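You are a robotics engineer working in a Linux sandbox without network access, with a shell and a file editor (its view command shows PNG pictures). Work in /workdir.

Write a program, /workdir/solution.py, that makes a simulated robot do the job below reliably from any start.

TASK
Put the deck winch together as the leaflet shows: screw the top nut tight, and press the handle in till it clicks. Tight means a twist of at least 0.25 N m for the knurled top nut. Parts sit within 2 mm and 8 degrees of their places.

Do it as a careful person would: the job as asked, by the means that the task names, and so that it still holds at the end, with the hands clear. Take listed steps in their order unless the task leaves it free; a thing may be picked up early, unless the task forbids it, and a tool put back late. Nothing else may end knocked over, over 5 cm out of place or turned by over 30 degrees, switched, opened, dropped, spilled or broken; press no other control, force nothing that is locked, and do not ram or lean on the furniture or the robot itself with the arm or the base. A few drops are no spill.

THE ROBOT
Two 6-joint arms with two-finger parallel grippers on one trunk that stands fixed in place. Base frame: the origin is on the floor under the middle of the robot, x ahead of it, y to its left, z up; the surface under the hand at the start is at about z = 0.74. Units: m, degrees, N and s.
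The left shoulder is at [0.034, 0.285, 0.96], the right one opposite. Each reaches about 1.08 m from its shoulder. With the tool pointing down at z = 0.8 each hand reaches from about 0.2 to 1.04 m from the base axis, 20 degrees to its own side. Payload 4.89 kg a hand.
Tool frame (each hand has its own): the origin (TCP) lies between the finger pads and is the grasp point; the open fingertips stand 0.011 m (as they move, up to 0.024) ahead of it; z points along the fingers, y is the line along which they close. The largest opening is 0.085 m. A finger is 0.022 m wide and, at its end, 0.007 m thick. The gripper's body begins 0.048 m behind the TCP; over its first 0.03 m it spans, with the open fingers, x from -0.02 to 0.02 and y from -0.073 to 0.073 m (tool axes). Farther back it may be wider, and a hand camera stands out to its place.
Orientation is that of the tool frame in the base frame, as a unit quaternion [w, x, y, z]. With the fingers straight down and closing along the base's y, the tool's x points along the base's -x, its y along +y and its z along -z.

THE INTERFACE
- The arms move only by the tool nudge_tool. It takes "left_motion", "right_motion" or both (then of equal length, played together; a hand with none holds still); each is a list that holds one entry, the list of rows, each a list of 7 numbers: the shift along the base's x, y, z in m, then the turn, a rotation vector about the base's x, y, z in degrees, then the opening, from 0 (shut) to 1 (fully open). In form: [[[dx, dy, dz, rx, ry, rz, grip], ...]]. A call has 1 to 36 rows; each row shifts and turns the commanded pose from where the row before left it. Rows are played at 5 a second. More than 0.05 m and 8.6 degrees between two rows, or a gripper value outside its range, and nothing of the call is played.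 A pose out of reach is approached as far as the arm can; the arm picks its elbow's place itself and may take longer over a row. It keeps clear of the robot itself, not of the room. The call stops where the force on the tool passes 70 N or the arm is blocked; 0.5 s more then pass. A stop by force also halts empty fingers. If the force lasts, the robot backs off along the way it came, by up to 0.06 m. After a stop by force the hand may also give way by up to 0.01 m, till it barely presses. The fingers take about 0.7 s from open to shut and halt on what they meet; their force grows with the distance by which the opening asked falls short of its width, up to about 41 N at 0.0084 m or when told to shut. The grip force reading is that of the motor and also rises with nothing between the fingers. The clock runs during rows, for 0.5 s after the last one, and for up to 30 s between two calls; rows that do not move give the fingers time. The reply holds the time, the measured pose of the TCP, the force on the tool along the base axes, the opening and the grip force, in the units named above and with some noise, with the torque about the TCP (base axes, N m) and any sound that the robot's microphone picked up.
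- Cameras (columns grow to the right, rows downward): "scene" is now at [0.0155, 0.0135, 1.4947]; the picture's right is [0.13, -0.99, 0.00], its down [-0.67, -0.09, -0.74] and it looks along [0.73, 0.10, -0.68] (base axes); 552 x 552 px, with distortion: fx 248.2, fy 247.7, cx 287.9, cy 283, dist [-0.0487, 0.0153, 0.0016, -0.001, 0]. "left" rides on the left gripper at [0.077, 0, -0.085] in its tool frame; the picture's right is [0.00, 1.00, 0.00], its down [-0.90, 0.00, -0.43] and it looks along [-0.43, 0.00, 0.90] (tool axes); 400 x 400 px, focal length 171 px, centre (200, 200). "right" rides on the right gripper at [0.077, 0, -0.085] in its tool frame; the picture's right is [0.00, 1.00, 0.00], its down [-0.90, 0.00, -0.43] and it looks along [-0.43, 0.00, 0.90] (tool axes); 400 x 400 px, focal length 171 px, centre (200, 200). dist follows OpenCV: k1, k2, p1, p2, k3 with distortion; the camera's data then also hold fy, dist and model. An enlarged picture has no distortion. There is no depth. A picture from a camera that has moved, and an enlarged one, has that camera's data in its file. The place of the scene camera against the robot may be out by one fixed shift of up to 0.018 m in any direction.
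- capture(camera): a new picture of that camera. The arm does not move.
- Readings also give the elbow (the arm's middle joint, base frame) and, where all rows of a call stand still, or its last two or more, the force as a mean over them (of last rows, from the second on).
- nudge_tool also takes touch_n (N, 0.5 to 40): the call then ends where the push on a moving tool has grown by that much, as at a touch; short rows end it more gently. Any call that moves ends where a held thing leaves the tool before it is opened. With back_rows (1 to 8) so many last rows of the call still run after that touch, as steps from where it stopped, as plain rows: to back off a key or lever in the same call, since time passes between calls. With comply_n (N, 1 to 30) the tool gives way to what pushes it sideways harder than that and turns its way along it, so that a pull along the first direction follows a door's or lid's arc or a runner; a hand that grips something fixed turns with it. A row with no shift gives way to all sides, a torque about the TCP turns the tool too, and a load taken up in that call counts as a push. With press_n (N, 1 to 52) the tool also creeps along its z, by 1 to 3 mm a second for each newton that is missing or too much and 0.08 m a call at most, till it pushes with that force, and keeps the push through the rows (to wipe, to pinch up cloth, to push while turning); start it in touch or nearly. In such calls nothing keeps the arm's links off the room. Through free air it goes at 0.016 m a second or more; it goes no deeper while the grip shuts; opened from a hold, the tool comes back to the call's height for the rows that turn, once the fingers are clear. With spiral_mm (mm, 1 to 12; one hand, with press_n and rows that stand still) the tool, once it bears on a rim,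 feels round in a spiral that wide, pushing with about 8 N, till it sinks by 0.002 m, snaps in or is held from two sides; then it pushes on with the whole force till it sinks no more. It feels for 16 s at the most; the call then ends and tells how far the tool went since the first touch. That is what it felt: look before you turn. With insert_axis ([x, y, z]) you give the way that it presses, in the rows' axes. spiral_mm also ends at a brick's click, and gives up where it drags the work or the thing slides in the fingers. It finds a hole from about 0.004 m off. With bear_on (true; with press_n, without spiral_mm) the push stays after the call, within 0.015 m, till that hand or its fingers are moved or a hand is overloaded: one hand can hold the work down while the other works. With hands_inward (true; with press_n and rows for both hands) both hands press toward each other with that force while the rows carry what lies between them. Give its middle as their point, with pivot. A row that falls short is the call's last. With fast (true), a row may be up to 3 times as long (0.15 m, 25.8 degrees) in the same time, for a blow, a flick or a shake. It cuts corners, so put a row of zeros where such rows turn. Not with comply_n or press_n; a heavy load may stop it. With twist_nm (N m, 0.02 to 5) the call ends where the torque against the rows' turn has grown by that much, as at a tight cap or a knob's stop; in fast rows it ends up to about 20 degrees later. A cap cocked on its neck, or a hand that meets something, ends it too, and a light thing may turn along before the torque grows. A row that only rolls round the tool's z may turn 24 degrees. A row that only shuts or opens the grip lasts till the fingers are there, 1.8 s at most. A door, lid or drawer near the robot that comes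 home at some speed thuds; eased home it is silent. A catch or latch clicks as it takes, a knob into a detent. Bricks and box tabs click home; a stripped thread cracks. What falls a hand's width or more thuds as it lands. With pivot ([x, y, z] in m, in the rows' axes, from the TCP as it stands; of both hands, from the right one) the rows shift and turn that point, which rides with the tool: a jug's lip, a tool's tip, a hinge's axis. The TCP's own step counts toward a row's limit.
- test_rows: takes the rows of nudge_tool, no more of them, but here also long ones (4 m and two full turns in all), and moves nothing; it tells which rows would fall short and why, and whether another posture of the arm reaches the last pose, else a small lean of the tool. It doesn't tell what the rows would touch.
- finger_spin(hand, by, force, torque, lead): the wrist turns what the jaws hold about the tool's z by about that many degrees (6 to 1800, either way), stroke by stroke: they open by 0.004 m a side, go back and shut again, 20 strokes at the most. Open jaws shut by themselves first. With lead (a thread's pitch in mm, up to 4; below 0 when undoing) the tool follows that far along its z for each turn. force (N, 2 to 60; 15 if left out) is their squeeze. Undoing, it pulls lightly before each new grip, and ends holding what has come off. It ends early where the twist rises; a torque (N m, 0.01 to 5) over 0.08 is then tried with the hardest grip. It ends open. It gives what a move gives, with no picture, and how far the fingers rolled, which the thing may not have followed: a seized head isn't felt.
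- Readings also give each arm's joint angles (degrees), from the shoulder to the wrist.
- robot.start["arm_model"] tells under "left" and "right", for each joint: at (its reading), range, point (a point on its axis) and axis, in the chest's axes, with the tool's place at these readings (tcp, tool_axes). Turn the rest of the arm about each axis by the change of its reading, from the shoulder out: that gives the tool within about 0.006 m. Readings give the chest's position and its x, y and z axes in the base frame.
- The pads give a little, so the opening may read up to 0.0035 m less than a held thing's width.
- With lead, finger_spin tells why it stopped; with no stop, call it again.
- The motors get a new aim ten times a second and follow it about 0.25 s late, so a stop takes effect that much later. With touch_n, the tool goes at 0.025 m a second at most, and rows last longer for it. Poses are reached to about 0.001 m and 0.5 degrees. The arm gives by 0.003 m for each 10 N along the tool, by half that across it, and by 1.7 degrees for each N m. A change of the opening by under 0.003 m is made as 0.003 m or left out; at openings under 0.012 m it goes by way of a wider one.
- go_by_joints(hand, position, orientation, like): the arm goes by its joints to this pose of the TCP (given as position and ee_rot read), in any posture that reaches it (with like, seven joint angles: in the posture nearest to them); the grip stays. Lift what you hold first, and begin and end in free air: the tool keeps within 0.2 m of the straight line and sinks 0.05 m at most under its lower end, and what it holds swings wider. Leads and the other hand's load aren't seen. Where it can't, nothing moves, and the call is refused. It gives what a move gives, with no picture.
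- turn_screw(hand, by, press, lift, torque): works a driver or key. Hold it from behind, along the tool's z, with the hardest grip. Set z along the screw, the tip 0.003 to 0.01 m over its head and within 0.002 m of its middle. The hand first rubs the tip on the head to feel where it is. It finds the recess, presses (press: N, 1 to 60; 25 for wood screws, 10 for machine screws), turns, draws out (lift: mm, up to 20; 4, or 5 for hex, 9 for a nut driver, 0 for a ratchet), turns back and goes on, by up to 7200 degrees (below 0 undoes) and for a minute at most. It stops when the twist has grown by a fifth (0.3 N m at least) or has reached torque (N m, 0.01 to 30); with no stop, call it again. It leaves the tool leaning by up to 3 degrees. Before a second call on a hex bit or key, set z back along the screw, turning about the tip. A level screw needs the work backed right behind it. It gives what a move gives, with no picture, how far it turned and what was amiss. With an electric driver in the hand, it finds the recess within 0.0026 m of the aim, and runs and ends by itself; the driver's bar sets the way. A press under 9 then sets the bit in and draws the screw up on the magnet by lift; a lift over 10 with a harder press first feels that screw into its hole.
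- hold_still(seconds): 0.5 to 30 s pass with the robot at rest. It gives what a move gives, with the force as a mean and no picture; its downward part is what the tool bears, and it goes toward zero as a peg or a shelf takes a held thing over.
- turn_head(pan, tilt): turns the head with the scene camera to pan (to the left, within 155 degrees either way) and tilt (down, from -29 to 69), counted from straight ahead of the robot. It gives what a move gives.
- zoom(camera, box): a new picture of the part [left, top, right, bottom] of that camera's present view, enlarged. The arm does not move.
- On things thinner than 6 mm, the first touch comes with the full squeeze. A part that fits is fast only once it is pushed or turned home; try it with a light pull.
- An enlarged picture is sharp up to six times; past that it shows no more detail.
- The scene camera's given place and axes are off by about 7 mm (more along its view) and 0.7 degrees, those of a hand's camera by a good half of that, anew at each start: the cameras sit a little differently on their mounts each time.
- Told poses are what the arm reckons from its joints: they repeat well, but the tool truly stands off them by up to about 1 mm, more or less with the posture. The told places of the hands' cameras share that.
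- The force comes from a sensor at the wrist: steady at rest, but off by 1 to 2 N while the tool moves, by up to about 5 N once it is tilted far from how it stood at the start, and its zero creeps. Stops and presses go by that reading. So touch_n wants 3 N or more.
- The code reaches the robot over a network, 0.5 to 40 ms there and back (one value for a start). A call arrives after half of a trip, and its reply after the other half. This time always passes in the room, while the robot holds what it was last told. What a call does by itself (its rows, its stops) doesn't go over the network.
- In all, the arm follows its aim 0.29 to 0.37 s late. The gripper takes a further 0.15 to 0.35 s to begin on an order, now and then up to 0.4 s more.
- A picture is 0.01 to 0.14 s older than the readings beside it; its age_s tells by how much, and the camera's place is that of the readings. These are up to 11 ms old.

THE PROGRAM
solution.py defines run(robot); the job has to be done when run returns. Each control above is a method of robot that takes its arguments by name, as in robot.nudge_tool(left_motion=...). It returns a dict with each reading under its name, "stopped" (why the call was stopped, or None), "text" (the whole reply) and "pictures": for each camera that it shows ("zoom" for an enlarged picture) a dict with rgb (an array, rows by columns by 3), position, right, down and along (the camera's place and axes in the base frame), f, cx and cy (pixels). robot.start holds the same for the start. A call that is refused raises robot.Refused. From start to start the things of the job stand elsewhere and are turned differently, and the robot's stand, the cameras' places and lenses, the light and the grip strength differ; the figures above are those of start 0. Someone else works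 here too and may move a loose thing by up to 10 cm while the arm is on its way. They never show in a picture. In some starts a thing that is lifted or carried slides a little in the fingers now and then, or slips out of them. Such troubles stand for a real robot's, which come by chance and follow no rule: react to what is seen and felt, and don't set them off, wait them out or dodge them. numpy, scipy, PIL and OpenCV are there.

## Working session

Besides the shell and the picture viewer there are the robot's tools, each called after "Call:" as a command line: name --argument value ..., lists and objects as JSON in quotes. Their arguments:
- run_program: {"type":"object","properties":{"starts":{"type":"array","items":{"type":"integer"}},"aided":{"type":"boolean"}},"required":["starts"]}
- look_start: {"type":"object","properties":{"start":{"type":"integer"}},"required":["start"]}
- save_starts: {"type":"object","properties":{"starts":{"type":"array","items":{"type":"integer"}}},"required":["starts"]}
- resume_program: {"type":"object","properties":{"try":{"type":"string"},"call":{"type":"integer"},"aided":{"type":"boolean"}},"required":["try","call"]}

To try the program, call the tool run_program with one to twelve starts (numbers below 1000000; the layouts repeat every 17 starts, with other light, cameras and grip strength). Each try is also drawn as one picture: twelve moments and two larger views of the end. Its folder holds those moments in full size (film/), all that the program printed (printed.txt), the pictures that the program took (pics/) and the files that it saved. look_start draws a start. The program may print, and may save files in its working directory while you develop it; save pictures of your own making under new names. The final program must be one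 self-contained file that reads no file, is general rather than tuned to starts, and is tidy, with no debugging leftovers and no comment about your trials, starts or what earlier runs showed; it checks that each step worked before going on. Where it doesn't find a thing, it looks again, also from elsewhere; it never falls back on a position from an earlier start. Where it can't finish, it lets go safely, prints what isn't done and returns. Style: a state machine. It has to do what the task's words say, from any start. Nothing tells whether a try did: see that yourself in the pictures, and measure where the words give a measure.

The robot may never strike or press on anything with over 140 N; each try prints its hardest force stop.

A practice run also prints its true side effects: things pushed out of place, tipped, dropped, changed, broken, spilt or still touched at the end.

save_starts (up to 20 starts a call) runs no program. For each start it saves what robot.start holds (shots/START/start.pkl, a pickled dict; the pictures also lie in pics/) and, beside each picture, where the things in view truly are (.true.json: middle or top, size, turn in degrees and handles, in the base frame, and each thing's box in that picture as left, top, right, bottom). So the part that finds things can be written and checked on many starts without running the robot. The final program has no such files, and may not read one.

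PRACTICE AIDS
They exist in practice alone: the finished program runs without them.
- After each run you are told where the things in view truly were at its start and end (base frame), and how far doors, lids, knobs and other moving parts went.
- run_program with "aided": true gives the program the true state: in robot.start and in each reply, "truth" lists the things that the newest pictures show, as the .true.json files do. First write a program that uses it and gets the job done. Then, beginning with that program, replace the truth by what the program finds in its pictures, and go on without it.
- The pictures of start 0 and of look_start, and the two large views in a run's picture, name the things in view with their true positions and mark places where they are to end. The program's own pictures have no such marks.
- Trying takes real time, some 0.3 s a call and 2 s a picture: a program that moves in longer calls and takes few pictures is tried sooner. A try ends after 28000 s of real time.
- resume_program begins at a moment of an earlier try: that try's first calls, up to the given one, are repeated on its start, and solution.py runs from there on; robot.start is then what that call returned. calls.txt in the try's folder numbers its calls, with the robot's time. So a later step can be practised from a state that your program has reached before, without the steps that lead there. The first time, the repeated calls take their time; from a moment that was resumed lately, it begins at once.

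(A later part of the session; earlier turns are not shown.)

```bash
    if hasattr(Assembly,_n): _wrap(Assembly,_n,before=_state(_n))
def _photo(s,v,*a,**k):
    LOG.append(dict(tag='%s#%d'%(STATE[0],s.robot.n),rgb=cv2.imencode('.png',v.rgb)[1].ravel(),f=v.focal,c=v.centre,frame=v.frame,told=v.told,arm=s.name,w=s.width,screens=v.screens,tint=v.bench_tint,cw=v.colour_weight,bodies=[],known=_pack(JOB[0].bench.bodies()),truth=s.robot.truth,held=_pack([s.held] if s.load else []))); v.log=LOG[-1]
_wrap(Arm,'photograph',_photo)
def _study(s,r,p):
    print('   study',_b(r[0]),_tr(r[0] or p))
    for v in r[1]: v.log['bodies']=_pack([r[0] or p])
_wrap(Bench,'study',_study)
def _sl(s,r,arm):
    print('   load',None if not r else '%.2f %s'%(r.score,diff(r,arm.load)),_tr(r.moved(arm.tool)) if r else '')
    if r: LOG[-1]['bodies']=_pack([r.moved(arm.tool)])
_wrap(Bench,'sight_load',_sl)
def _gl(s,r,arm):
    _sl(s,r,arm)
    for l in LOG[-3:]: l['bodies']=LOG[-1]['bodies']
_wrap(Bench,'gauge_load',_gl)
def _se(s,r,*a):
    for b in s.furniture+s.loose:
        if not hasattr(b,'said'): b.said=1; print('   known',_b(b))
_wrap(Bench,'search',_se)
_wrap(Bench,'overview',lambda s,r,*a:print('   overview',[_b(b) for b in s.bodies()]))
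_wrap(Bench,'calibrate',lambda s,r,S:print('   cal',r,len(S),(s.base.frame[:3,3]/MM).round(1),'%.2f'%heading(s.base.frame[:3,0]),*[np.r_[(a.mount-MOUNT)[:3,3]/MM,a.stand[2,3]/MM] for a in s.arms]))
def _order(s,r,c,**k):
    if STATE[0] in('grasp','insert','screw_nut','unscrew_nut','press_handle','set_down','swing_handle','make_room') and len(k)>1 or r['stopped'] or 'heard' in r['text']:
        t=JOB[0].transfer; st=t and (t.pick if STATE[0]=='grasp' else t.put)
        rep(s,' '.join('%s=%s'%(a[:6],b) for a,b in k.items() if 'motion' not in a and a not in('insert_axis','hand')),st.tool if st else None)
_wrap(Arm,'order',_order)
_refine=refine
def refine(*a):
    r=_refine(*a); FITS.append(r); del FITS[:-3]; return r
FITS=[]
def _sits(s,r):
    b=best_of(FITS if s.shape is GEAR else FITS[-1:]); LOG[-1]['bodies']=_pack([b]); print('   sits',r,'%.2f'%b.score,diff(b,s.seat.body),_tr(s.seat.body))
_wrap(Assembly,'sits',_sits)
def run(robot):
    robot=Spy(robot)
    if RESUME:
        import base64,zlib
        R=pickle.loads(zlib.decompress(base64.b64decode(RESUME))); robot.n=R['call']
        robot.start={**R['arms'][0]['reply'],'pictures':{h:dict(rgb=np.zeros((400,400,3),np.uint8),f=171.4,cx=200,cy=200) for h in('left','right')}}
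    job=JOB[0]=Assembly(robot)
    if RESUME:
        b=job.bench; SH={s.name:s for s in NAMES.values()}
        b.base=Body(BASE,R['base']); b.furniture,b.loose,b.fitted,b.mirages=[[Body(SH[n],f,s) for n,f,s in x] for x in R['lists']]; b.doubt,b.floor=R['df']
        for a,d in zip(b.arms,R['arms']): a.__dict__.update(d)
        job.steps=STEPS[-R['n']:]; job.last_place=R['last']; job.find_base=getattr(job,R['state'])
    if ONLY:
        f=job.locate
        def first():
            job.steps=[STEPS[i] for i in ONLY]; job.locate=f; return f
        job.locate=first
    try: job.run()
    finally: save(); pickle.dump(SNAP,open('snap.pkl','wb'))
E
cat > build.sh <<'E'
#!/bin/bash
# build.sh            -> final solution.py
# build.sh dev [only-list] [run call] -> with logging
cd /workdir; cat src/[a-h]_*.py > solution.py
if [ "$1" = dev ]; then
  cat x/rec.py x/dev.py >> solution.py; echo "ONLY=[$2]" >> solution.py
  if [ -n "$3" ]; then python -c "
import pickle,base64,zlib
R=pickle.load(open('runs/$3/snap.pkl','rb'))[$4]; R['call']=$4
print('RESUME=%r'%base64.b64encode(zlib.compress(pickle.dumps(R))))" >> solution.py; else echo "RESUME=None" >> solution.py; fi
fi
python -c "import solution" && wc -l solution.py
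E
chmod +x build.sh; ./build.sh dev; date
```

```text
1752 solution.py
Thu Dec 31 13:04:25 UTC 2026
```

```bash
cd /workdir && cat build.sh && wc -l src/*.py x/*.py && ls runs | tail -20
```

```text
#!/bin/bash
# build.sh            -> final solution.py
# build.sh dev [only-list] [run call] -> with logging
cd /workdir; cat src/[a-h]_*.py > solution.py
if [ "$1" = dev ]; then
  cat x/rec.py x/dev.py >> solution.py; echo "ONLY=[$2]" >> solution.py
  if [ -n "$3" ]; then python -c "
import pickle,base64,zlib
R=pickle.load(open('runs/$3/snap.pkl','rb'))[$4]; R['call']=$4
print('RESUME=%r'%base64.b64encode(zlib.compress(pickle.dumps(R))))" >> solution.py; else echo "RESUME=None" >> solution.py; fi
fi
python -c "import solution" && wc -l solution.py
    85 src/a_geometry.py
   160 src/b_shapes.py
   258 src/c_vision.py
   109 src/c_wfind.py
    96 src/d_reach.py
   180 src/e_arm.py
   253 src/f_bench.py
   186 src/g_plan.py
   322 src/h_job.py
    42 x/ba.py
    20 x/ba2.py
    50 x/ba3.py
    24 x/ba4.py
    34 x/col.py
    78 x/dev.py
    16 x/dv.py
    22 x/e1.py
    30 x/e2.py
    29 x/e3.py
    13 x/e4.py
    15 x/e5.py
    59 x/e6.py
    75 x/e7.py
    20 x/f1.py
    15 x/k1.py
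    12 x/k2.py
    49 x/lib0.py
    15 x/lv.py
    20 x/m1.py
    14 x/m2.py
    11 x/m3.py
    13 x/m4.py
    15 x/m5.py
    19 x/p1.py
    14 x/q.py
    23 x/rec.py
  2396 total
002_start1
003_start0
004_start0
005_start17
006_start0
006_start1
006_start3
006_start8
007_start13
008_start1
009_start2
009_start4
009_start6
010_start2
010_start6
010_start9
```

```bash
cd /workdir && cat src/a_*.py src/b_*.py
```

```text
"""Puts the deck winch together, part by part, in the order of its leaflet.

Every thing on the bench has a small 3-D model. The models are fitted to the pictures to
find the things, and the same models keep the arms clear of them. A state machine at the
end of the file fetches each part, seats it and looks whether it sits.
Units: m, degrees and N; the outlines of the models are written in mm.
"""
import itertools
from dataclasses import dataclass
from functools import cache, cached_property

import cv2
import numpy as np
from scipy.optimize import least_squares
from scipy.spatial import KDTree
from scipy.spatial.transform import Rotation

MM = 0.001
X, Y, Z = np.eye(3)
TABLE = 0.74


# ---------------------------------------------------------------- poses

def pose(rotation=np.eye(3), position=(0, 0, 0)):
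    matrix = np.eye(4)
    matrix[:3, :3], matrix[:3, 3] = rotation, position
    return matrix


def shift(vector):
    return pose(position=vector)


def turn(vector):
    """The pose that turns by a rotation vector in degrees."""
    return pose(cv2.Rodrigues(np.radians(np.asarray(vector, float)))[0])


def turn_about(point, vector):
    return shift(point) @ turn(vector) @ shift(-np.asarray(point))


def turn_between(first, second):
    """The rotation vector (degrees, base axes) that takes one pose's axes to another's."""
    return Rotation.from_matrix(second[:3, :3] @ first[:3, :3].T).as_rotvec(degrees=True)


def inverse(frame):
    return pose(frame[:3, :3].T, -frame[:3, 3] @ frame[:3, :3])


def carry(frame, points):
    """Points given in a frame, told in the frame's parent."""
    return np.asarray(points) @ frame[:3, :3].T + frame[:3, 3]


def within(frame, points):
    """Points given in a frame's parent, told in the frame."""
    return (np.asarray(points) - frame[:3, 3]) @ frame[:3, :3]


def length(vectors):
    return np.linalg.norm(vectors, axis=-1)


def unit(vectors):
    return vectors / np.maximum(length(vectors), 1e-12)[..., None]


def angle(first, second):
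    return np.degrees(np.arccos(np.clip(unit(first) @ unit(second), -1, 1)))


def heading(vector):
    return np.degrees(np.arctan2(vector[1], vector[0]))


def wrap(degrees, period=360):
    return (degrees + period / 2) % period - period / 2


def ramp(values, zero, one):
    return np.clip((values - zero) / (one - zero), 0, 1)


# ---------------------------------------------------------------- models of the things

def lathe(profile, at=(0, 0), sides=48):
    """Rings of a turned solid; the (radius, height) profile runs outward, up and inward."""
    angles = np.linspace(0, 2 * np.pi, sides, endpoint=False)
    return np.array([np.c_[at[0] + radius * np.cos(angles), at[1] + radius * np.sin(angles),
                           np.full(sides, height)] for radius, height in profile])


def tube(inner, outer, top, foot=0, at=(0, 0)):
    return lathe([(inner, foot), (outer, foot), (outer, top), (inner, top), (inner, foot)], at)


def prism(outline, foot, top, hole=None):
    """Rings of an anticlockwise outline drawn upward, with or without a hole through it."""
    outline = np.array(outline, float)
    core = np.broadcast_to(outline.mean(0), outline.shape) if hole is None else hole
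    levels = [(core, foot), (outline, foot), (outline, top), (core, top), (core, foot)]
    return np.array([np.c_[ring, np.full(len(ring), height)] for ring, height in levels])


def block(x0, x1, y0, y1, foot, top):
    return prism([(x0, y0), (x1, y0), (x1, y1), (x0, y1)], foot, top)


def slab(outline, x0, x1):
    """A (y, z) outline drawn out along x."""
    return prism(outline, x0, x1)[..., [2, 0, 1]]


def mirrored(lower_half):
    return np.array(lower_half + [(x, -y) for x, y in reversed(lower_half)], float)


def toothed(count, root, tip, bore, top):
    angles = np.radians((np.arange(count)[:, None] * 360 / count + [-8.6, -3.6, 3.6, 8.6]).ravel())
    spokes = np.c_[np.cos(angles), np.sin(angles)]
    return prism(spokes * np.tile([root, tip, tip, root], count)[:, None], 0, top, spokes * bore)


class Shape:
    """A solid made of coloured stacks of rings, sampled every so many mm over its faces and along its edges.

    It looks the same again after a turn by its period; its first piece's colour is the one to spot it by.
    """

    def __init__(self, name, spacing, period, *pieces):
        self.name, self.spacing, self.period, self.cue = name, spacing * MM, period, pieces[0][0]
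        faces, edges, colours = [], [], []
        for colour, rings in pieces:
            ahead = np.roll(rings, -1, 1)
            quads = np.stack([rings[:-1], ahead[:-1], ahead[1:], rings[1:]], 2) * MM
            normals = unit(np.cross(quads[:, :, 2] - quads[:, :, 0], quads[:, :, 3] - quads[:, :, 1]))
            faces.append(self._face_samples(quads, normals))
            edges.append(self._edge_samples(quads, normals))
            colours += [colour] * len(faces[-1])
        self.points, self.normals = np.concatenate(faces).transpose(1, 0, 2)
        self.edge_points, self.edge_steps, *self.edge_sides = np.concatenate(edges).transpose(1, 0, 2)
        self.sharp = (self.edge_sides[0] * self.edge_sides[1]).sum(1) < 0.8
        self.colours = np.array(colours)
        self.low, self.high = self.edge_points.min(0), self.edge_points.max(0)
        self.middle, self.size = (self.low + self.high) / 2, length(self.high - self.low)

    def _fractions(self, span):
        count = max(1, int(np.ceil(span / self.spacing)))
        return (np.arange(count) + 0.5) / count

    def _face_samples(self, quads, normals):
        samples = []
        for (a, b, c, d), normal in zip(quads.reshape(-1, 4, 3), normals.reshape(-1, 3)):
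            if length(normal) > 0.5:
                across = self._fractions(1.5 * max(length(b - a), length(c - d)))[:, None, None]
                along = self._fractions(1.5 * max(length(d - a), length(c - b)))[None, :, None]
                near, far = a + across * (b - a), d + across * (c - d)
                points = (near + along * (far - near)).reshape(-1, 3)
                samples.append(np.stack([points, np.broadcast_to(normal, points.shape)], 1))
        samples = np.concatenate(samples)
        cells = np.c_[np.floor(samples[:, 0] / self.spacing), np.round(samples[:, 1])]
        return samples[np.sort(np.unique(cells, axis=0, return_index=True)[1])]

    def _edge_samples(self, quads, normals):
        samples = []
        for corner, neighbours in (1, np.roll(normals, 1, 0)), (3, np.roll(normals, 1, 1)):
            for quad, one, other in zip(quads.reshape(-1, 4, 3), normals.reshape(-1, 3), neighbours.reshape(-1, 3)):
                span = quad[corner] - quad[0]
                if length(span) > 1e-6 and length(np.cross(one, other)) > 0.02:
                    fractions = self._fractions(length(span))
                    samples += [(quad[0] + part * span, span / len(fractions), one, other) for part in fractions]
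        return np.array(samples)


PAWL_OUTLINE = mirrored([(-4.5, -1.9), (-1.9, -4.5), (1.9, -4.5), (13, -1.2)])
POCKET = carry(turn(-90 * Z), prism(mirrored([(-8, -3.3), (-3.3, -8), (2.4, -8), (16.5, -3.8)]), 24, 32,
                                    mirrored([(-5, -2.1), (-2.1, -5), (2, -5), (13.5, -1.6)]))) + 33 * X
SCREWS = np.array([(x, y, 15) for x in (-62, 62) for y in (-62, 62)]) * MM
CRANK = 155
ROUND = 0

BASE = Shape('base', 2, 180,
             ('brass', lathe([(57, 14), (57, 22), (55, 24), (16.5, 24), (16.5, 50), (12, 50), (12, 111), (9.7, 112),
                              (9.7, 132.5), (9, 133.5), (6.8, 133.5), (6.8, 116), (0, 116), (0, 14), (57, 14)])),
             ('brass', tube(5.7, 10.5, 34, 24, (0, 32))), ('brass', tube(5.7, 10.5, 34, 24, (0, -32))),
             ('brass', POCKET), ('brass', POCKET * [-1, -1, 1]),
             ('brown', block(-75, 75, -75, 75, 0, 14)),
             *[('steel', lathe([(0, 14), (5.4, 14), (0, 15.5), (0, 14)], screw[:2] / MM, 16)) for screw in SCREWS])
BOARD = Shape('parts board', 3, 360,
              ('wood', block(-95, 95, -85, 85, 0, 12)),
              ('wood', lathe([(0, 12), (16, 12), (16, 21), (11.5, 21), (11.5, 26), (0, 26), (0, 12)], (-52, 48))),
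              ('wood', lathe([(0, 12), (20, 12), (20, 21), (9, 21), (9, 26), (0, 26), (0, 12)], (40, 45))))
REST = Shape('handle rest', 3, 360,
             ('wood', block(-100, -50, -25, 25, 0, 23)), ('wood', block(-50, 60, -25, 25, 0, 6)),
             ('wood', block(60, 100, -25, 25, 0, 28)))
LEAFLET = Shape('leaflet', 8, 360,
                ('paper', block(-210, 210, -96, 96, 0, 2)),
                ('paper', slab([(-96, 2), (-92, 2), (54, 263), (50, 265)], -210, 210)),
                *[('paper', slab([(-90, 2), (85, 2), (20, 200)], x - 2, x + 2)) for x in (-126, 126)])

AXLE = Shape('gear axle', 1, ROUND,
             ('steel', lathe([(0, 0), (3.9, 0), (5, 1.1), (5, 26.9), (3.9, 28), (0, 28), (0, 0)])))
GEAR = Shape('gear', 1, 30, ('gold', toothed(12, 11.7, 14.4, 5.3, 14)))
PAWL = Shape('pawl', 1, 360, ('steel', prism(PAWL_OUTLINE, 0, 20)))
WASHER = Shape('thrust washer', 1.5, ROUND, ('white', tube(12.5, 21.2, 5)))
BEARING = Shape('roller bearing', 1.5, ROUND,
                ('black', tube(12.5, 18, 2)), ('steel', tube(12.5, 18, 20, 2)), ('black', tube(12.5, 18, 22, 20)))
SPACER = Shape('bearing spacer', 1.5, ROUND, ('red', tube(12.5, 17, 12)))
DRUM = Shape('drum', 2.5, ROUND,
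             ('steel', lathe([(49, 0), (53, 0), (53, 27), (48, 35), (28, 49), (26, 53), (26, 70), (30, 78), (30, 87),
                              (29, 88), (18.5, 88), (18.5, 30), (49, 29), (49, 0)])))
RING = Shape('top ring', 1.5, ROUND, ('black', tube(10.4, 29, 8)))
NUT = Shape('top nut', 1.5, ROUND, ('gold', tube(10.2, 19.5, 12)))
HANDLE = Shape('handle', 2, 360,
               ('red', lathe([(0, 36), (11.3, 36), (13.3, 70), (13, 98.5), (9, 103), (0, 103), (0, 36)], (CRANK, 0))),
               ('steel', lathe([(0, 0), (5, 0), (6.1, 1.2), (6.1, 17.5), (15, 17.5), (15, 36), (11, 39), (0, 39), (0, 0)])),
               ('steel', prism(mirrored([(10, -11), (CRANK - 8, -8.5)]), 23, 35)),
               ('steel', tube(0, 12, 36, 22, (CRANK, 0))))


@dataclass(eq=False)
class Body:
    """A thing at a place, and how well the pictures bear that out."""
    shape: Shape
    frame: np.ndarray
    score: float = 0.0

    @cached_property
    def points(self):
        return carry(self.frame, self.shape.points)

    @property
    def middle(self):
        return carry(self.frame, self.shape.middle)

    @property
    def axis(self):
        return self.frame[:3, 2]

    def moved(self, motion):
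        return Body(self.shape, motion @ self.frame, self.score)
```

```bash
cd /workdir && cat src/c_*.py
```

```text
# ---------------------------------------------------------------- pictures

# Colours as soft ranges of (lightness, warmth, greenness), each counted from the bench top's.
ANY, NEUTRAL = (-9, -8, 8, 9), (-0.11, -0.06, 0.03, 0.08)
COLOURS = {'bench': ((-1, -0.7, 0.4, 0.6), (-0.14, -0.07, 0.06, 0.12), NEUTRAL),
           'black': ((-9, -8, -0.45, -0.2), (0, 0.1, 0.33, 0.45), NEUTRAL),
           'steel': ((-0.65, -0.4, 8, 9), (0.06, 0.13, 0.32, 0.45), NEUTRAL),
           'white': ((-0.15, 0.1, 8, 9), (0.13, 0.2, 0.42, 0.5), NEUTRAL),
           'paper': ((-0.9, -0.55, 8, 9), (0.13, 0.2, 0.42, 0.5), NEUTRAL),
           'wood': (ANY, (0.4, 0.48, 0.7, 0.8), (-0.06, -0.02, 0.05, 0.09)),
           'brown': (ANY, (0.5, 0.68, 1.05, 1.2), (-0.12, -0.07, 0.02, 0.05)),
           'brass': (ANY, (0.7, 0.85, 8, 9), (0, 0.03, 0.11, 0.15)),
           'gold': (ANY, (0.45, 0.7, 8, 9), (0.06, 0.11, 8, 9)),
           'red': (ANY, (0.45, 0.7, 8, 9), (-9, -8, -0.17, -0.1))}
CHANNELS = np.float32([[1 / 3, 1 / 3, 1 / 3], [1, 0, -1], [-0.5, 1, -0.5]])


def sample(image, pixels):
    pixels = np.asarray(pixels, np.float32)
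    return cv2.remap(image, pixels[..., 0], pixels[..., 1], cv2.INTER_LINEAR)


def spread_out(weights, count):
    """Indices of about so many items, evenly spaced by weight."""
    total = np.cumsum(weights)
    return np.searchsorted(total, (np.arange(count) + 0.5) / count * total[-1]) if len(total) else np.zeros(0, int)


class View:
    """A picture and the pose of the camera that took it."""

    def __init__(self, rgb, focal, centre, frame, screens=()):
        self.rgb, self.focal, self.centre, self.frame = rgb, focal, np.array(centre, float), frame
        self.screens = screens
        self.width = len(rgb)
        self.bench_tint, self.colour_weight = np.zeros(3, np.float32), 0.8
        self._colours, self._depths, self._shrunk = {}, {}, {}

    @property
    def eye(self):
        return self.frame[:3, 3]

    def project(self, points):
        local = within(self.frame, points)
        depth = np.maximum(local[..., 2], MM)
        return self.focal * local[..., :2] / depth[..., None] + self.centre, depth

    def ray(self, pixels):
        slopes = (np.asarray(pixels) - self.centre) / self.focal
        return np.concatenate([slopes, np.ones_like(slopes[..., :1])], -1) @ self.frame[:3, :3].T

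    def at_height(self, pixels, height):
        ray = self.ray(pixels)
        return self.eye + ray * (height - self.eye[2]) / ray[..., 2:]

    def pixels_per_metre(self, point):
        return self.focal / self.project(point)[1]

    def holds(self, pixels, border=2):
        return ((pixels > border) & (pixels < self.width - 1 - border)).all(-1)

    def shrunk(self, body, pixels):
        """The picture made so small that a body spans about so many pixels."""
        width = 20 * round(self.width * pixels / (body.shape.size * self.pixels_per_metre(body.middle)) / 20)
        if not 30 < width < 0.8 * self.width:
            return self
        if width not in self._shrunk:
            scale = width / self.width
            small = View(cv2.resize(self.rgb, (width, width), interpolation=cv2.INTER_AREA), self.focal * scale,
                         (self.centre + 0.5) * scale - 0.5, self.frame, self.screens)
            small.bench_tint, small.colour_weight = self.bench_tint, self.colour_weight
            self._shrunk[width] = small
        return self._shrunk[width]

    @cached_property
    def tint(self):
        return cv2.GaussianBlur(np.log(self.rgb.astype(np.float32) + 20) @ CHANNELS.T, (0, 0), 0.9)

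    def balance(self, known=None):
        """Takes the bench top's tint, which is the commonest bluish one, as the zero of all colours."""
        tints = self.tint[::4, ::4].reshape(-1, 3)
        if known is None:
            warmth = np.sort(tints[:, 1])[:len(tints) // 2]
            window = len(warmth) // 3
            commonest = warmth[np.argmin(warmth[window:] - warmth[:-window]) + window // 2]
            known = np.median(tints[abs(tints[:, 1] - commonest) < 0.03], 0)
        self.bench_tint = known
        return known

    def colour(self, name):
        """How well each pixel agrees with a named colour, from 0 to 1."""
        if name not in self._colours:
            relative = (self.tint - self.bench_tint).transpose(2, 0, 1)
            self._colours[name] = np.prod([np.minimum(ramp(channel, a, b), ramp(channel, d, c))
                                           for channel, (a, b, c, d) in zip(relative, COLOURS[name])], 0)
        return self._colours[name]

    @cached_property
    def gradients(self):
        """Each pixel's edge energy, and the same resolved along twice the edge's angle."""
        weighted = self.tint * np.float32([1, 1.6, 1.6])
        across, down = (cv2.Sobel(weighted, -1, *order, scale=1 / 8) for order in ((1, 0), (0, 1)))
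        return np.dstack([(across ** 2 + down ** 2).sum(2), (across ** 2 - down ** 2).sum(2), 2 * (across * down).sum(2)])

    @cached_property
    def faint(self):
        """The energy below which an edge counts for little."""
        return 0.018 ** 2 + 6 * float(np.percentile(self.gradients[::3, ::3, 0], 30))

    @cached_property
    def grain(self):
        return self.gradients[..., 1:] / (self.gradients[..., :1] + self.faint)

    @cached_property
    def soft_grain(self):
        return cv2.GaussianBlur(self.grain, (0, 0), 1.2)

    def depth_map(self, body):
        """Coarse depths of a body's near side: the map, its corner and the size of a cell."""
        pixels, depth = self.project(body.points)
        cell = max(1.0, 1.5 * body.shape.spacing * self.focal / max(depth.min(), 0.05))
        pixels = np.clip(pixels, -2 * cell, self.width + 2 * cell)
        corner = pixels.min(0) - 2 * cell
        cells = ((pixels - corner) / cell).astype(int)
        depths = np.full(cells.max(0) + 3, 9, np.float32)
        np.minimum.at(depths.reshape(-1), cells[:, 0] * depths.shape[1] + cells[:, 1], depth.astype(np.float32))
        return cv2.dilate(depths, cv2.getStructuringElement(cv2.MORPH_CROSS, (3, 3))), corner, cell

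    def visible(self, points, own=None, others=()):
        """Which points are in the picture and hidden by neither a body nor the hand."""
        pixels, depth = self.project(points)
        seen = self.holds(pixels)
        for body in others:
            if body not in self._depths:
                self._depths[body] = self.depth_map(body) if self.holds(self.project(body.points[::9])[0]).any() else None
        maps = [(self._depths[body], body) for body in others if self._depths[body]]
        for (depths, corner, cell), body in maps + ([(self.depth_map(own), own)] if own else []):
            cells = np.clip(((pixels - corner) / cell).astype(int), 0, np.array(depths.shape) - 1)
            seen &= depth < depths[cells[:, 0], cells[:, 1]] + 2 * body.shape.spacing
        for frame, low, high in self.screens:
            eye = within(frame, self.eye)
            bounds = (np.array([low, high])[:, None] - eye) / (within(frame, points) - eye + 1e-9)
            seen &= bounds.min(0).max(1) > np.minimum(bounds.max(0).min(1), 1)
        return seen


class Outline:
    """What a body would show in a view: points on its edges and on its faces."""

    def __init__(self, body, view, others=(), count=160):
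        shape, eye = body.shape, within(body.frame, view.eye)
        one, other = (((eye - shape.edge_points) * side).sum(1) > 0 for side in shape.edge_sides)
        edges = np.flatnonzero((one != other) | (one & shape.sharp))
        shown = length(np.cross(shape.edge_steps[edges], unit(eye - shape.edge_points[edges])))
        edges = edges[spread_out(shown, count)]
        facing = (unit(eye - shape.points) * shape.normals).sum(1)
        skyward = ramp(shape.normals @ body.frame[2, :3], -0.02, 0.6)
        faces = spread_out(np.maximum(facing, 0) * np.where(shape.colours == 'steel', skyward + 1e-3, 1), count // 2)

        points = carry(body.frame, np.r_[shape.edge_points[edges], shape.points[faces]])
        seen = view.visible(points, body, others)
        edges, faces = edges[seen[:len(edges)]], faces[seen[len(edges):]]
        self.view, self.share = view, seen[-(count // 2):].mean()
        self.points, face_points = np.split(points[seen], [len(edges)])
        self.pixels, self.face_pixels = view.project(self.points)[0], view.project(face_points)[0]
        self.face_colours = shape.colours[faces]
        along = unit(view.project(self.points + shape.edge_steps[edges] @ body.frame[:3, :3].T)[0] - self.pixels)
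        self.normals = along[:, ::-1] * [1, -1]
        self.doubled = np.c_[self.normals[:, 0] ** 2 - self.normals[:, 1] ** 2, 2 * self.normals.prod(1)]

    @property
    def usable(self):
        return len(self.points) >= 8 and len(self.face_pixels) >= 4

    def agreement(self, shifts=np.zeros((1, 2)), soft=False):
        """How well the edges and the colours match the picture, for each shift in pixels."""
        if not self.usable:
            return np.zeros((2, len(shifts)))
        grain = sample(self.view.soft_grain if soft else self.view.grain, self.pixels[:, None] + shifts)
        colours = [sample(self.view.colour(name), self.face_pixels[self.face_colours == name][:, None] + shifts)
                   for name in set(self.face_colours)]
        return np.array([(grain * self.doubled[:, None]).sum(2).mean(0), np.concatenate(colours).mean(0)])

    def score(self, shifts=np.zeros((1, 2)), soft=False):
        edges, colours = self.agreement(shifts, soft)
        return (edges + 0.15) * (1 - self.view.colour_weight * (1 - colours)) * ramp(self.share, 0, 0.4)

    def matches(self, reach):
        """For each edge point, the nearest good edge of the picture within so many pixels, and a weight."""
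        steps = np.arange(-np.ceil(reach) - 1, np.ceil(reach) + 2)
        lines = self.pixels[:, None] + steps[:, None] * self.normals[:, None]
        aside = self.normals[:, None, ::-1] * [1.5, -1.5]
        energy = np.mean([sample(self.view.gradients, lines + side * aside) for side in (-1, 0, 1)], 0)
        aligned = (energy[..., 1:] * self.doubled[:, None]).sum(2)
        height = np.sqrt(np.maximum(energy[..., 0] + aligned, 0))
        before, here, after = height[:, :-2], height[:, 1:-1], height[:, 2:]
        quality = np.maximum(aligned / (energy[..., 0] + 2 * self.view.faint), 0)[:, 1:-1]
        quality *= (here >= before) & (here > after)
        best = np.arange(len(lines)), (quality * np.exp(-(steps[1:-1] / reach) ** 2)).argmax(1)
        offsets = steps[1:-1][best[1]] + ((after - before) / np.maximum(2 * (2 * here - before - after), 1e-9))[best].clip(-1, 1)
        return self.pixels + offsets[:, None] * self.normals, quality[best]


def rate(body, views, others=()):
    """The body with its score over the views that show it."""
    outlines = [Outline(body, view, others) for view in views]
    weights = [outline.share + 0.15 for outline in outlines]
    return Body(body.shape, body.frame, float(np.average([outline.score()[0] for outline in outlines], weights=weights)))


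def freedom(shifts, turns, axes=np.eye(4)):
    """The ways in which a fit may move a body: so many mm along and degrees about three axes."""
    return np.kron(np.eye(2), axes[:3, :3]) * np.r_[np.array(shifts) * MM, np.radians(turns)]


ON_THE_LEVEL = freedom((20, 20, 0), (0, 0, 30))
ANY_WAY = freedom((20, 20, 10), (20, 20, 20))


def fit(body, views, ways, others=(), reaches=(5, 4, 3, 2, 2)):
    """Moves a body till its edges lie on those of the pictures."""
    pivot, start, amounts = body.middle, body, np.zeros(6)
    for reach in reaches:
        outlines = [outline for view in views if (outline := Outline(body, view, others, 240)).usable]
        found = [(outline, within(body.frame, outline.points), *outline.matches(reach)) for outline in outlines]
        for slack in reach, reach / 2, reach / 3:
            stiffness, pull = 8 * np.eye(6), -8 * amounts
            for outline, local, targets, weights in found:
                view, points = outline.view, carry(body.frame, local)
                pixels, depth = view.project(points)
                gaps = ((targets - pixels) * outline.normals).sum(1)
                outward = ((pixels - view.centre) * outline.normals).sum(1)
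                slopes = np.c_[view.focal * outline.normals, -outward] / depth[:, None] @ view.frame[:3, :3].T
                rows = np.c_[slopes, np.cross(points - body.middle, slopes)] @ ways
                weighted = rows.T * (weights / (1 + (gaps / slack) ** 2))
                stiffness += weighted @ rows
                pull += weighted @ gaps
            amounts = amounts + np.linalg.solve(stiffness, pull)
            motion = ways @ amounts
            body = start.moved(shift(motion[:3]) @ turn_about(pivot, np.degrees(motion[3:])))
    return rate(body, views, others)


def slide(body, view, reach, others=()):
    """The body at its best place within a level distance, keeping its attitude."""
    span = min(reach * view.pixels_per_metre(body.middle), view.width / 2)
    steps = np.arange(-np.ceil(span / 1.5), np.ceil(span / 1.5) + 1) * 1.5
    shifts = np.stack(np.meshgrid(steps, steps), -1).reshape(-1, 2)
    scores = Outline(body, view, others, 90).score(shifts, soft=True)
    place = view.at_height(view.project(body.middle)[0] + shifts[scores.argmax()], body.middle[2])
    return Body(body.shape, shift(place - body.middle) @ body.frame, float(scores.max()))


def best_of(bodies, count=None):
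    ranked = sorted(bodies, key=lambda body: -body.score)
    return ranked[:count] if count else ranked[0]

# ---------------------------------------------------------------- recognising things

UPRIGHT = [(0, 0)]
TUMBLED = {**dict.fromkeys((AXLE, GEAR, WASHER, BEARING, SPACER, RING, NUT), [(30, 0), (90, 0)]),
           PAWL: [(90, 16.5)], DRUM: [(111, 0), (20, 0)],
           HANDLE: [(90, 0), (-90, 0), (45, 0), (-45, 0), (0, 15), (40, 15), (-40, 15)]}
LOOK_ALIKES = {'steel': ('paper', 'white'), 'white': ('paper', 'steel'), 'paper': ('steel', 'white')}
LIKELY, SURE = 0.42, 0.7


def attitudes(shape, tips):
    """Turns that tip a shape by given angles about its x and its y, and then head it every way."""
    for roll, pitch in tips:
        for yaw in range(0, 360 if roll or pitch else max(shape.period, 1), 10 if shape.size > 0.15 else 15):
            yield turn(yaw * Z) @ turn(pitch * Y) @ turn(roll * X)


def levels(place, radius, bodies):
    """The heights of the low, level surfaces near a place."""
    tops = [body.points[(body.shape.normals @ body.frame[2, :3] > 0.99) & (length(body.points[:, :2] - place[:2]) < radius), 2]
            for body in bodies if length(body.middle - place) < body.shape.size + radius]
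    heights = np.concatenate(tops + [[TABLE]])
    return heights[heights < TABLE + 0.06]


def spots(view, colour, radius, known, count=8):
    """The middles of the patches of a colour on the bench that no known body accounts for."""
    covered = np.zeros(view.rgb.shape[:2], np.uint8)
    for body in known:
        alike = np.isin(body.shape.colours, (colour, *LOOK_ALIKES.get(colour, ()))) | (body.shape.size < 0.1)
        pixels = view.project(body.points[alike])[0]
        if len(pixels := pixels[view.holds(pixels, 0)].astype(int)):
            dots = np.zeros_like(covered)
            dots[pixels[:, 1], pixels[:, 0]] = 1
            girth = 2 * int(min(body.shape.spacing * view.pixels_per_metre(body.middle), 20)) + 5
            covered |= cv2.dilate(dots, np.ones((girth, girth), np.uint8))
    places = view.at_height(np.indices(covered.shape).T, TABLE + radius)
    on_bench = (abs(places[..., :2] - [0.72, 0]) < [0.45, 0.68]).all(2)
    blur = max(1.5, 0.7 * radius * view.pixels_per_metre(places[view.width // 2, view.width // 2]))
    density = cv2.GaussianBlur(view.colour(colour) * on_bench * (1 - covered), (0, 0), blur)
    for _ in range(count):
        _, peak, _, pixel = cv2.minMaxLoc(density)
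        if peak < 0.17:
            return
        yield np.array(pixel, float)
        cv2.circle(density, pixel, int(3 * blur), 0, -1)


def refine(body, views, ways, others):
    """Fits a body to shrunk pictures first, and then to finer ones."""
    for pixels in 80, 260:
        body = fit(body, [view.shrunk(body, pixels) for view in views], ways, others, (3, 3, 2, 2))
    return body


def recognise(shape, tips, pixel, view, others):
    """The best fit of a shape, tipped in one of the given ways, to what lies at a pixel."""
    guesses = []
    level = levels(view.at_height(pixel, TABLE + 0.02), 0.008, others).max()
    for attitude in attitudes(shape, tips):
        points = carry(attitude, shape.points)
        patch = points[(shape.colours == shape.cue) & (shape.normals @ attitude[2, :3] > 0.3)].mean(0)
        foot = TABLE if shape.size > 0.15 else level
        guesses.append(Body(shape, shift(view.at_height(pixel, foot + patch[2] - points[:, 2].min()) - patch) @ attitude))
    small = view.shrunk(guesses[0], 60)
    slid = [slide(guess, small, 0.2 * shape.size, others) for guess in guesses]
    ways = ANY_WAY if tips is not UPRIGHT or shape is HANDLE else ON_THE_LEVEL
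    return best_of(refine(guess, [view], ways, others) for guess in best_of(slid, 4))


@cache
def clash(one, other):
    """Whether two bodies claim the same room."""
    if length(one.middle - other.middle) > (one.shape.size + other.shape.size) / 2:
        return False
    small, large = sorted((one, other), key=lambda body: body.shape.size)
    return np.median(KDTree(large.points).query(small.points[::7])[0]) < 0.004 + 0.08 * small.shape.size


def distinct(bodies):
    """The bodies, best first, without those that clash with a better one."""
    kept = []
    for body in sorted(bodies, key=lambda body: -body.score):
        if not any(clash(body, other) for other in kept):
            kept.append(body)
    return kept


def take_stock(wanted, views, known, mirages=()):
    """Finds as many of the wanted shapes as the views show, one colour after another."""
    found = []
    for colour in dict.fromkeys(shape.cue for shape in wanted):
        shapes, candidates = [shape for shape in dict.fromkeys(wanted) if shape.cue == colour], []
        trials = [(shape, UPRIGHT) for shape in shapes] + [(shape, TUMBLED[shape]) for shape in shapes if shape in TUMBLED]
        radius = min(min(shape.size / 6, 0.01 if shape is HANDLE else 0.05) for shape in shapes)
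        seeds = [(view, pixel) for view in views for pixel in spots(view, colour, radius, known + found)]
        for (shape, tips), (view, pixel) in itertools.product(trials, seeds):
            sure = [body for body in distinct(candidates) if body.score > SURE]
            if (sum(body.shape is shape for body in sure) < wanted.count(shape)
                    and all(length(view.project(body.points)[0] - pixel).min() > 12 for body in sure)):
                body = recognise(shape, tips, pixel, view, known + found)
                if body.score > LIKELY and not any(other.shape is shape and clash(body, other) for other in mirages):
                    candidates.append(body)
        for body in distinct(candidates):
            if sum(other.shape is body.shape for other in found) < wanted.count(body.shape):
                found.append(body)
    return found
```

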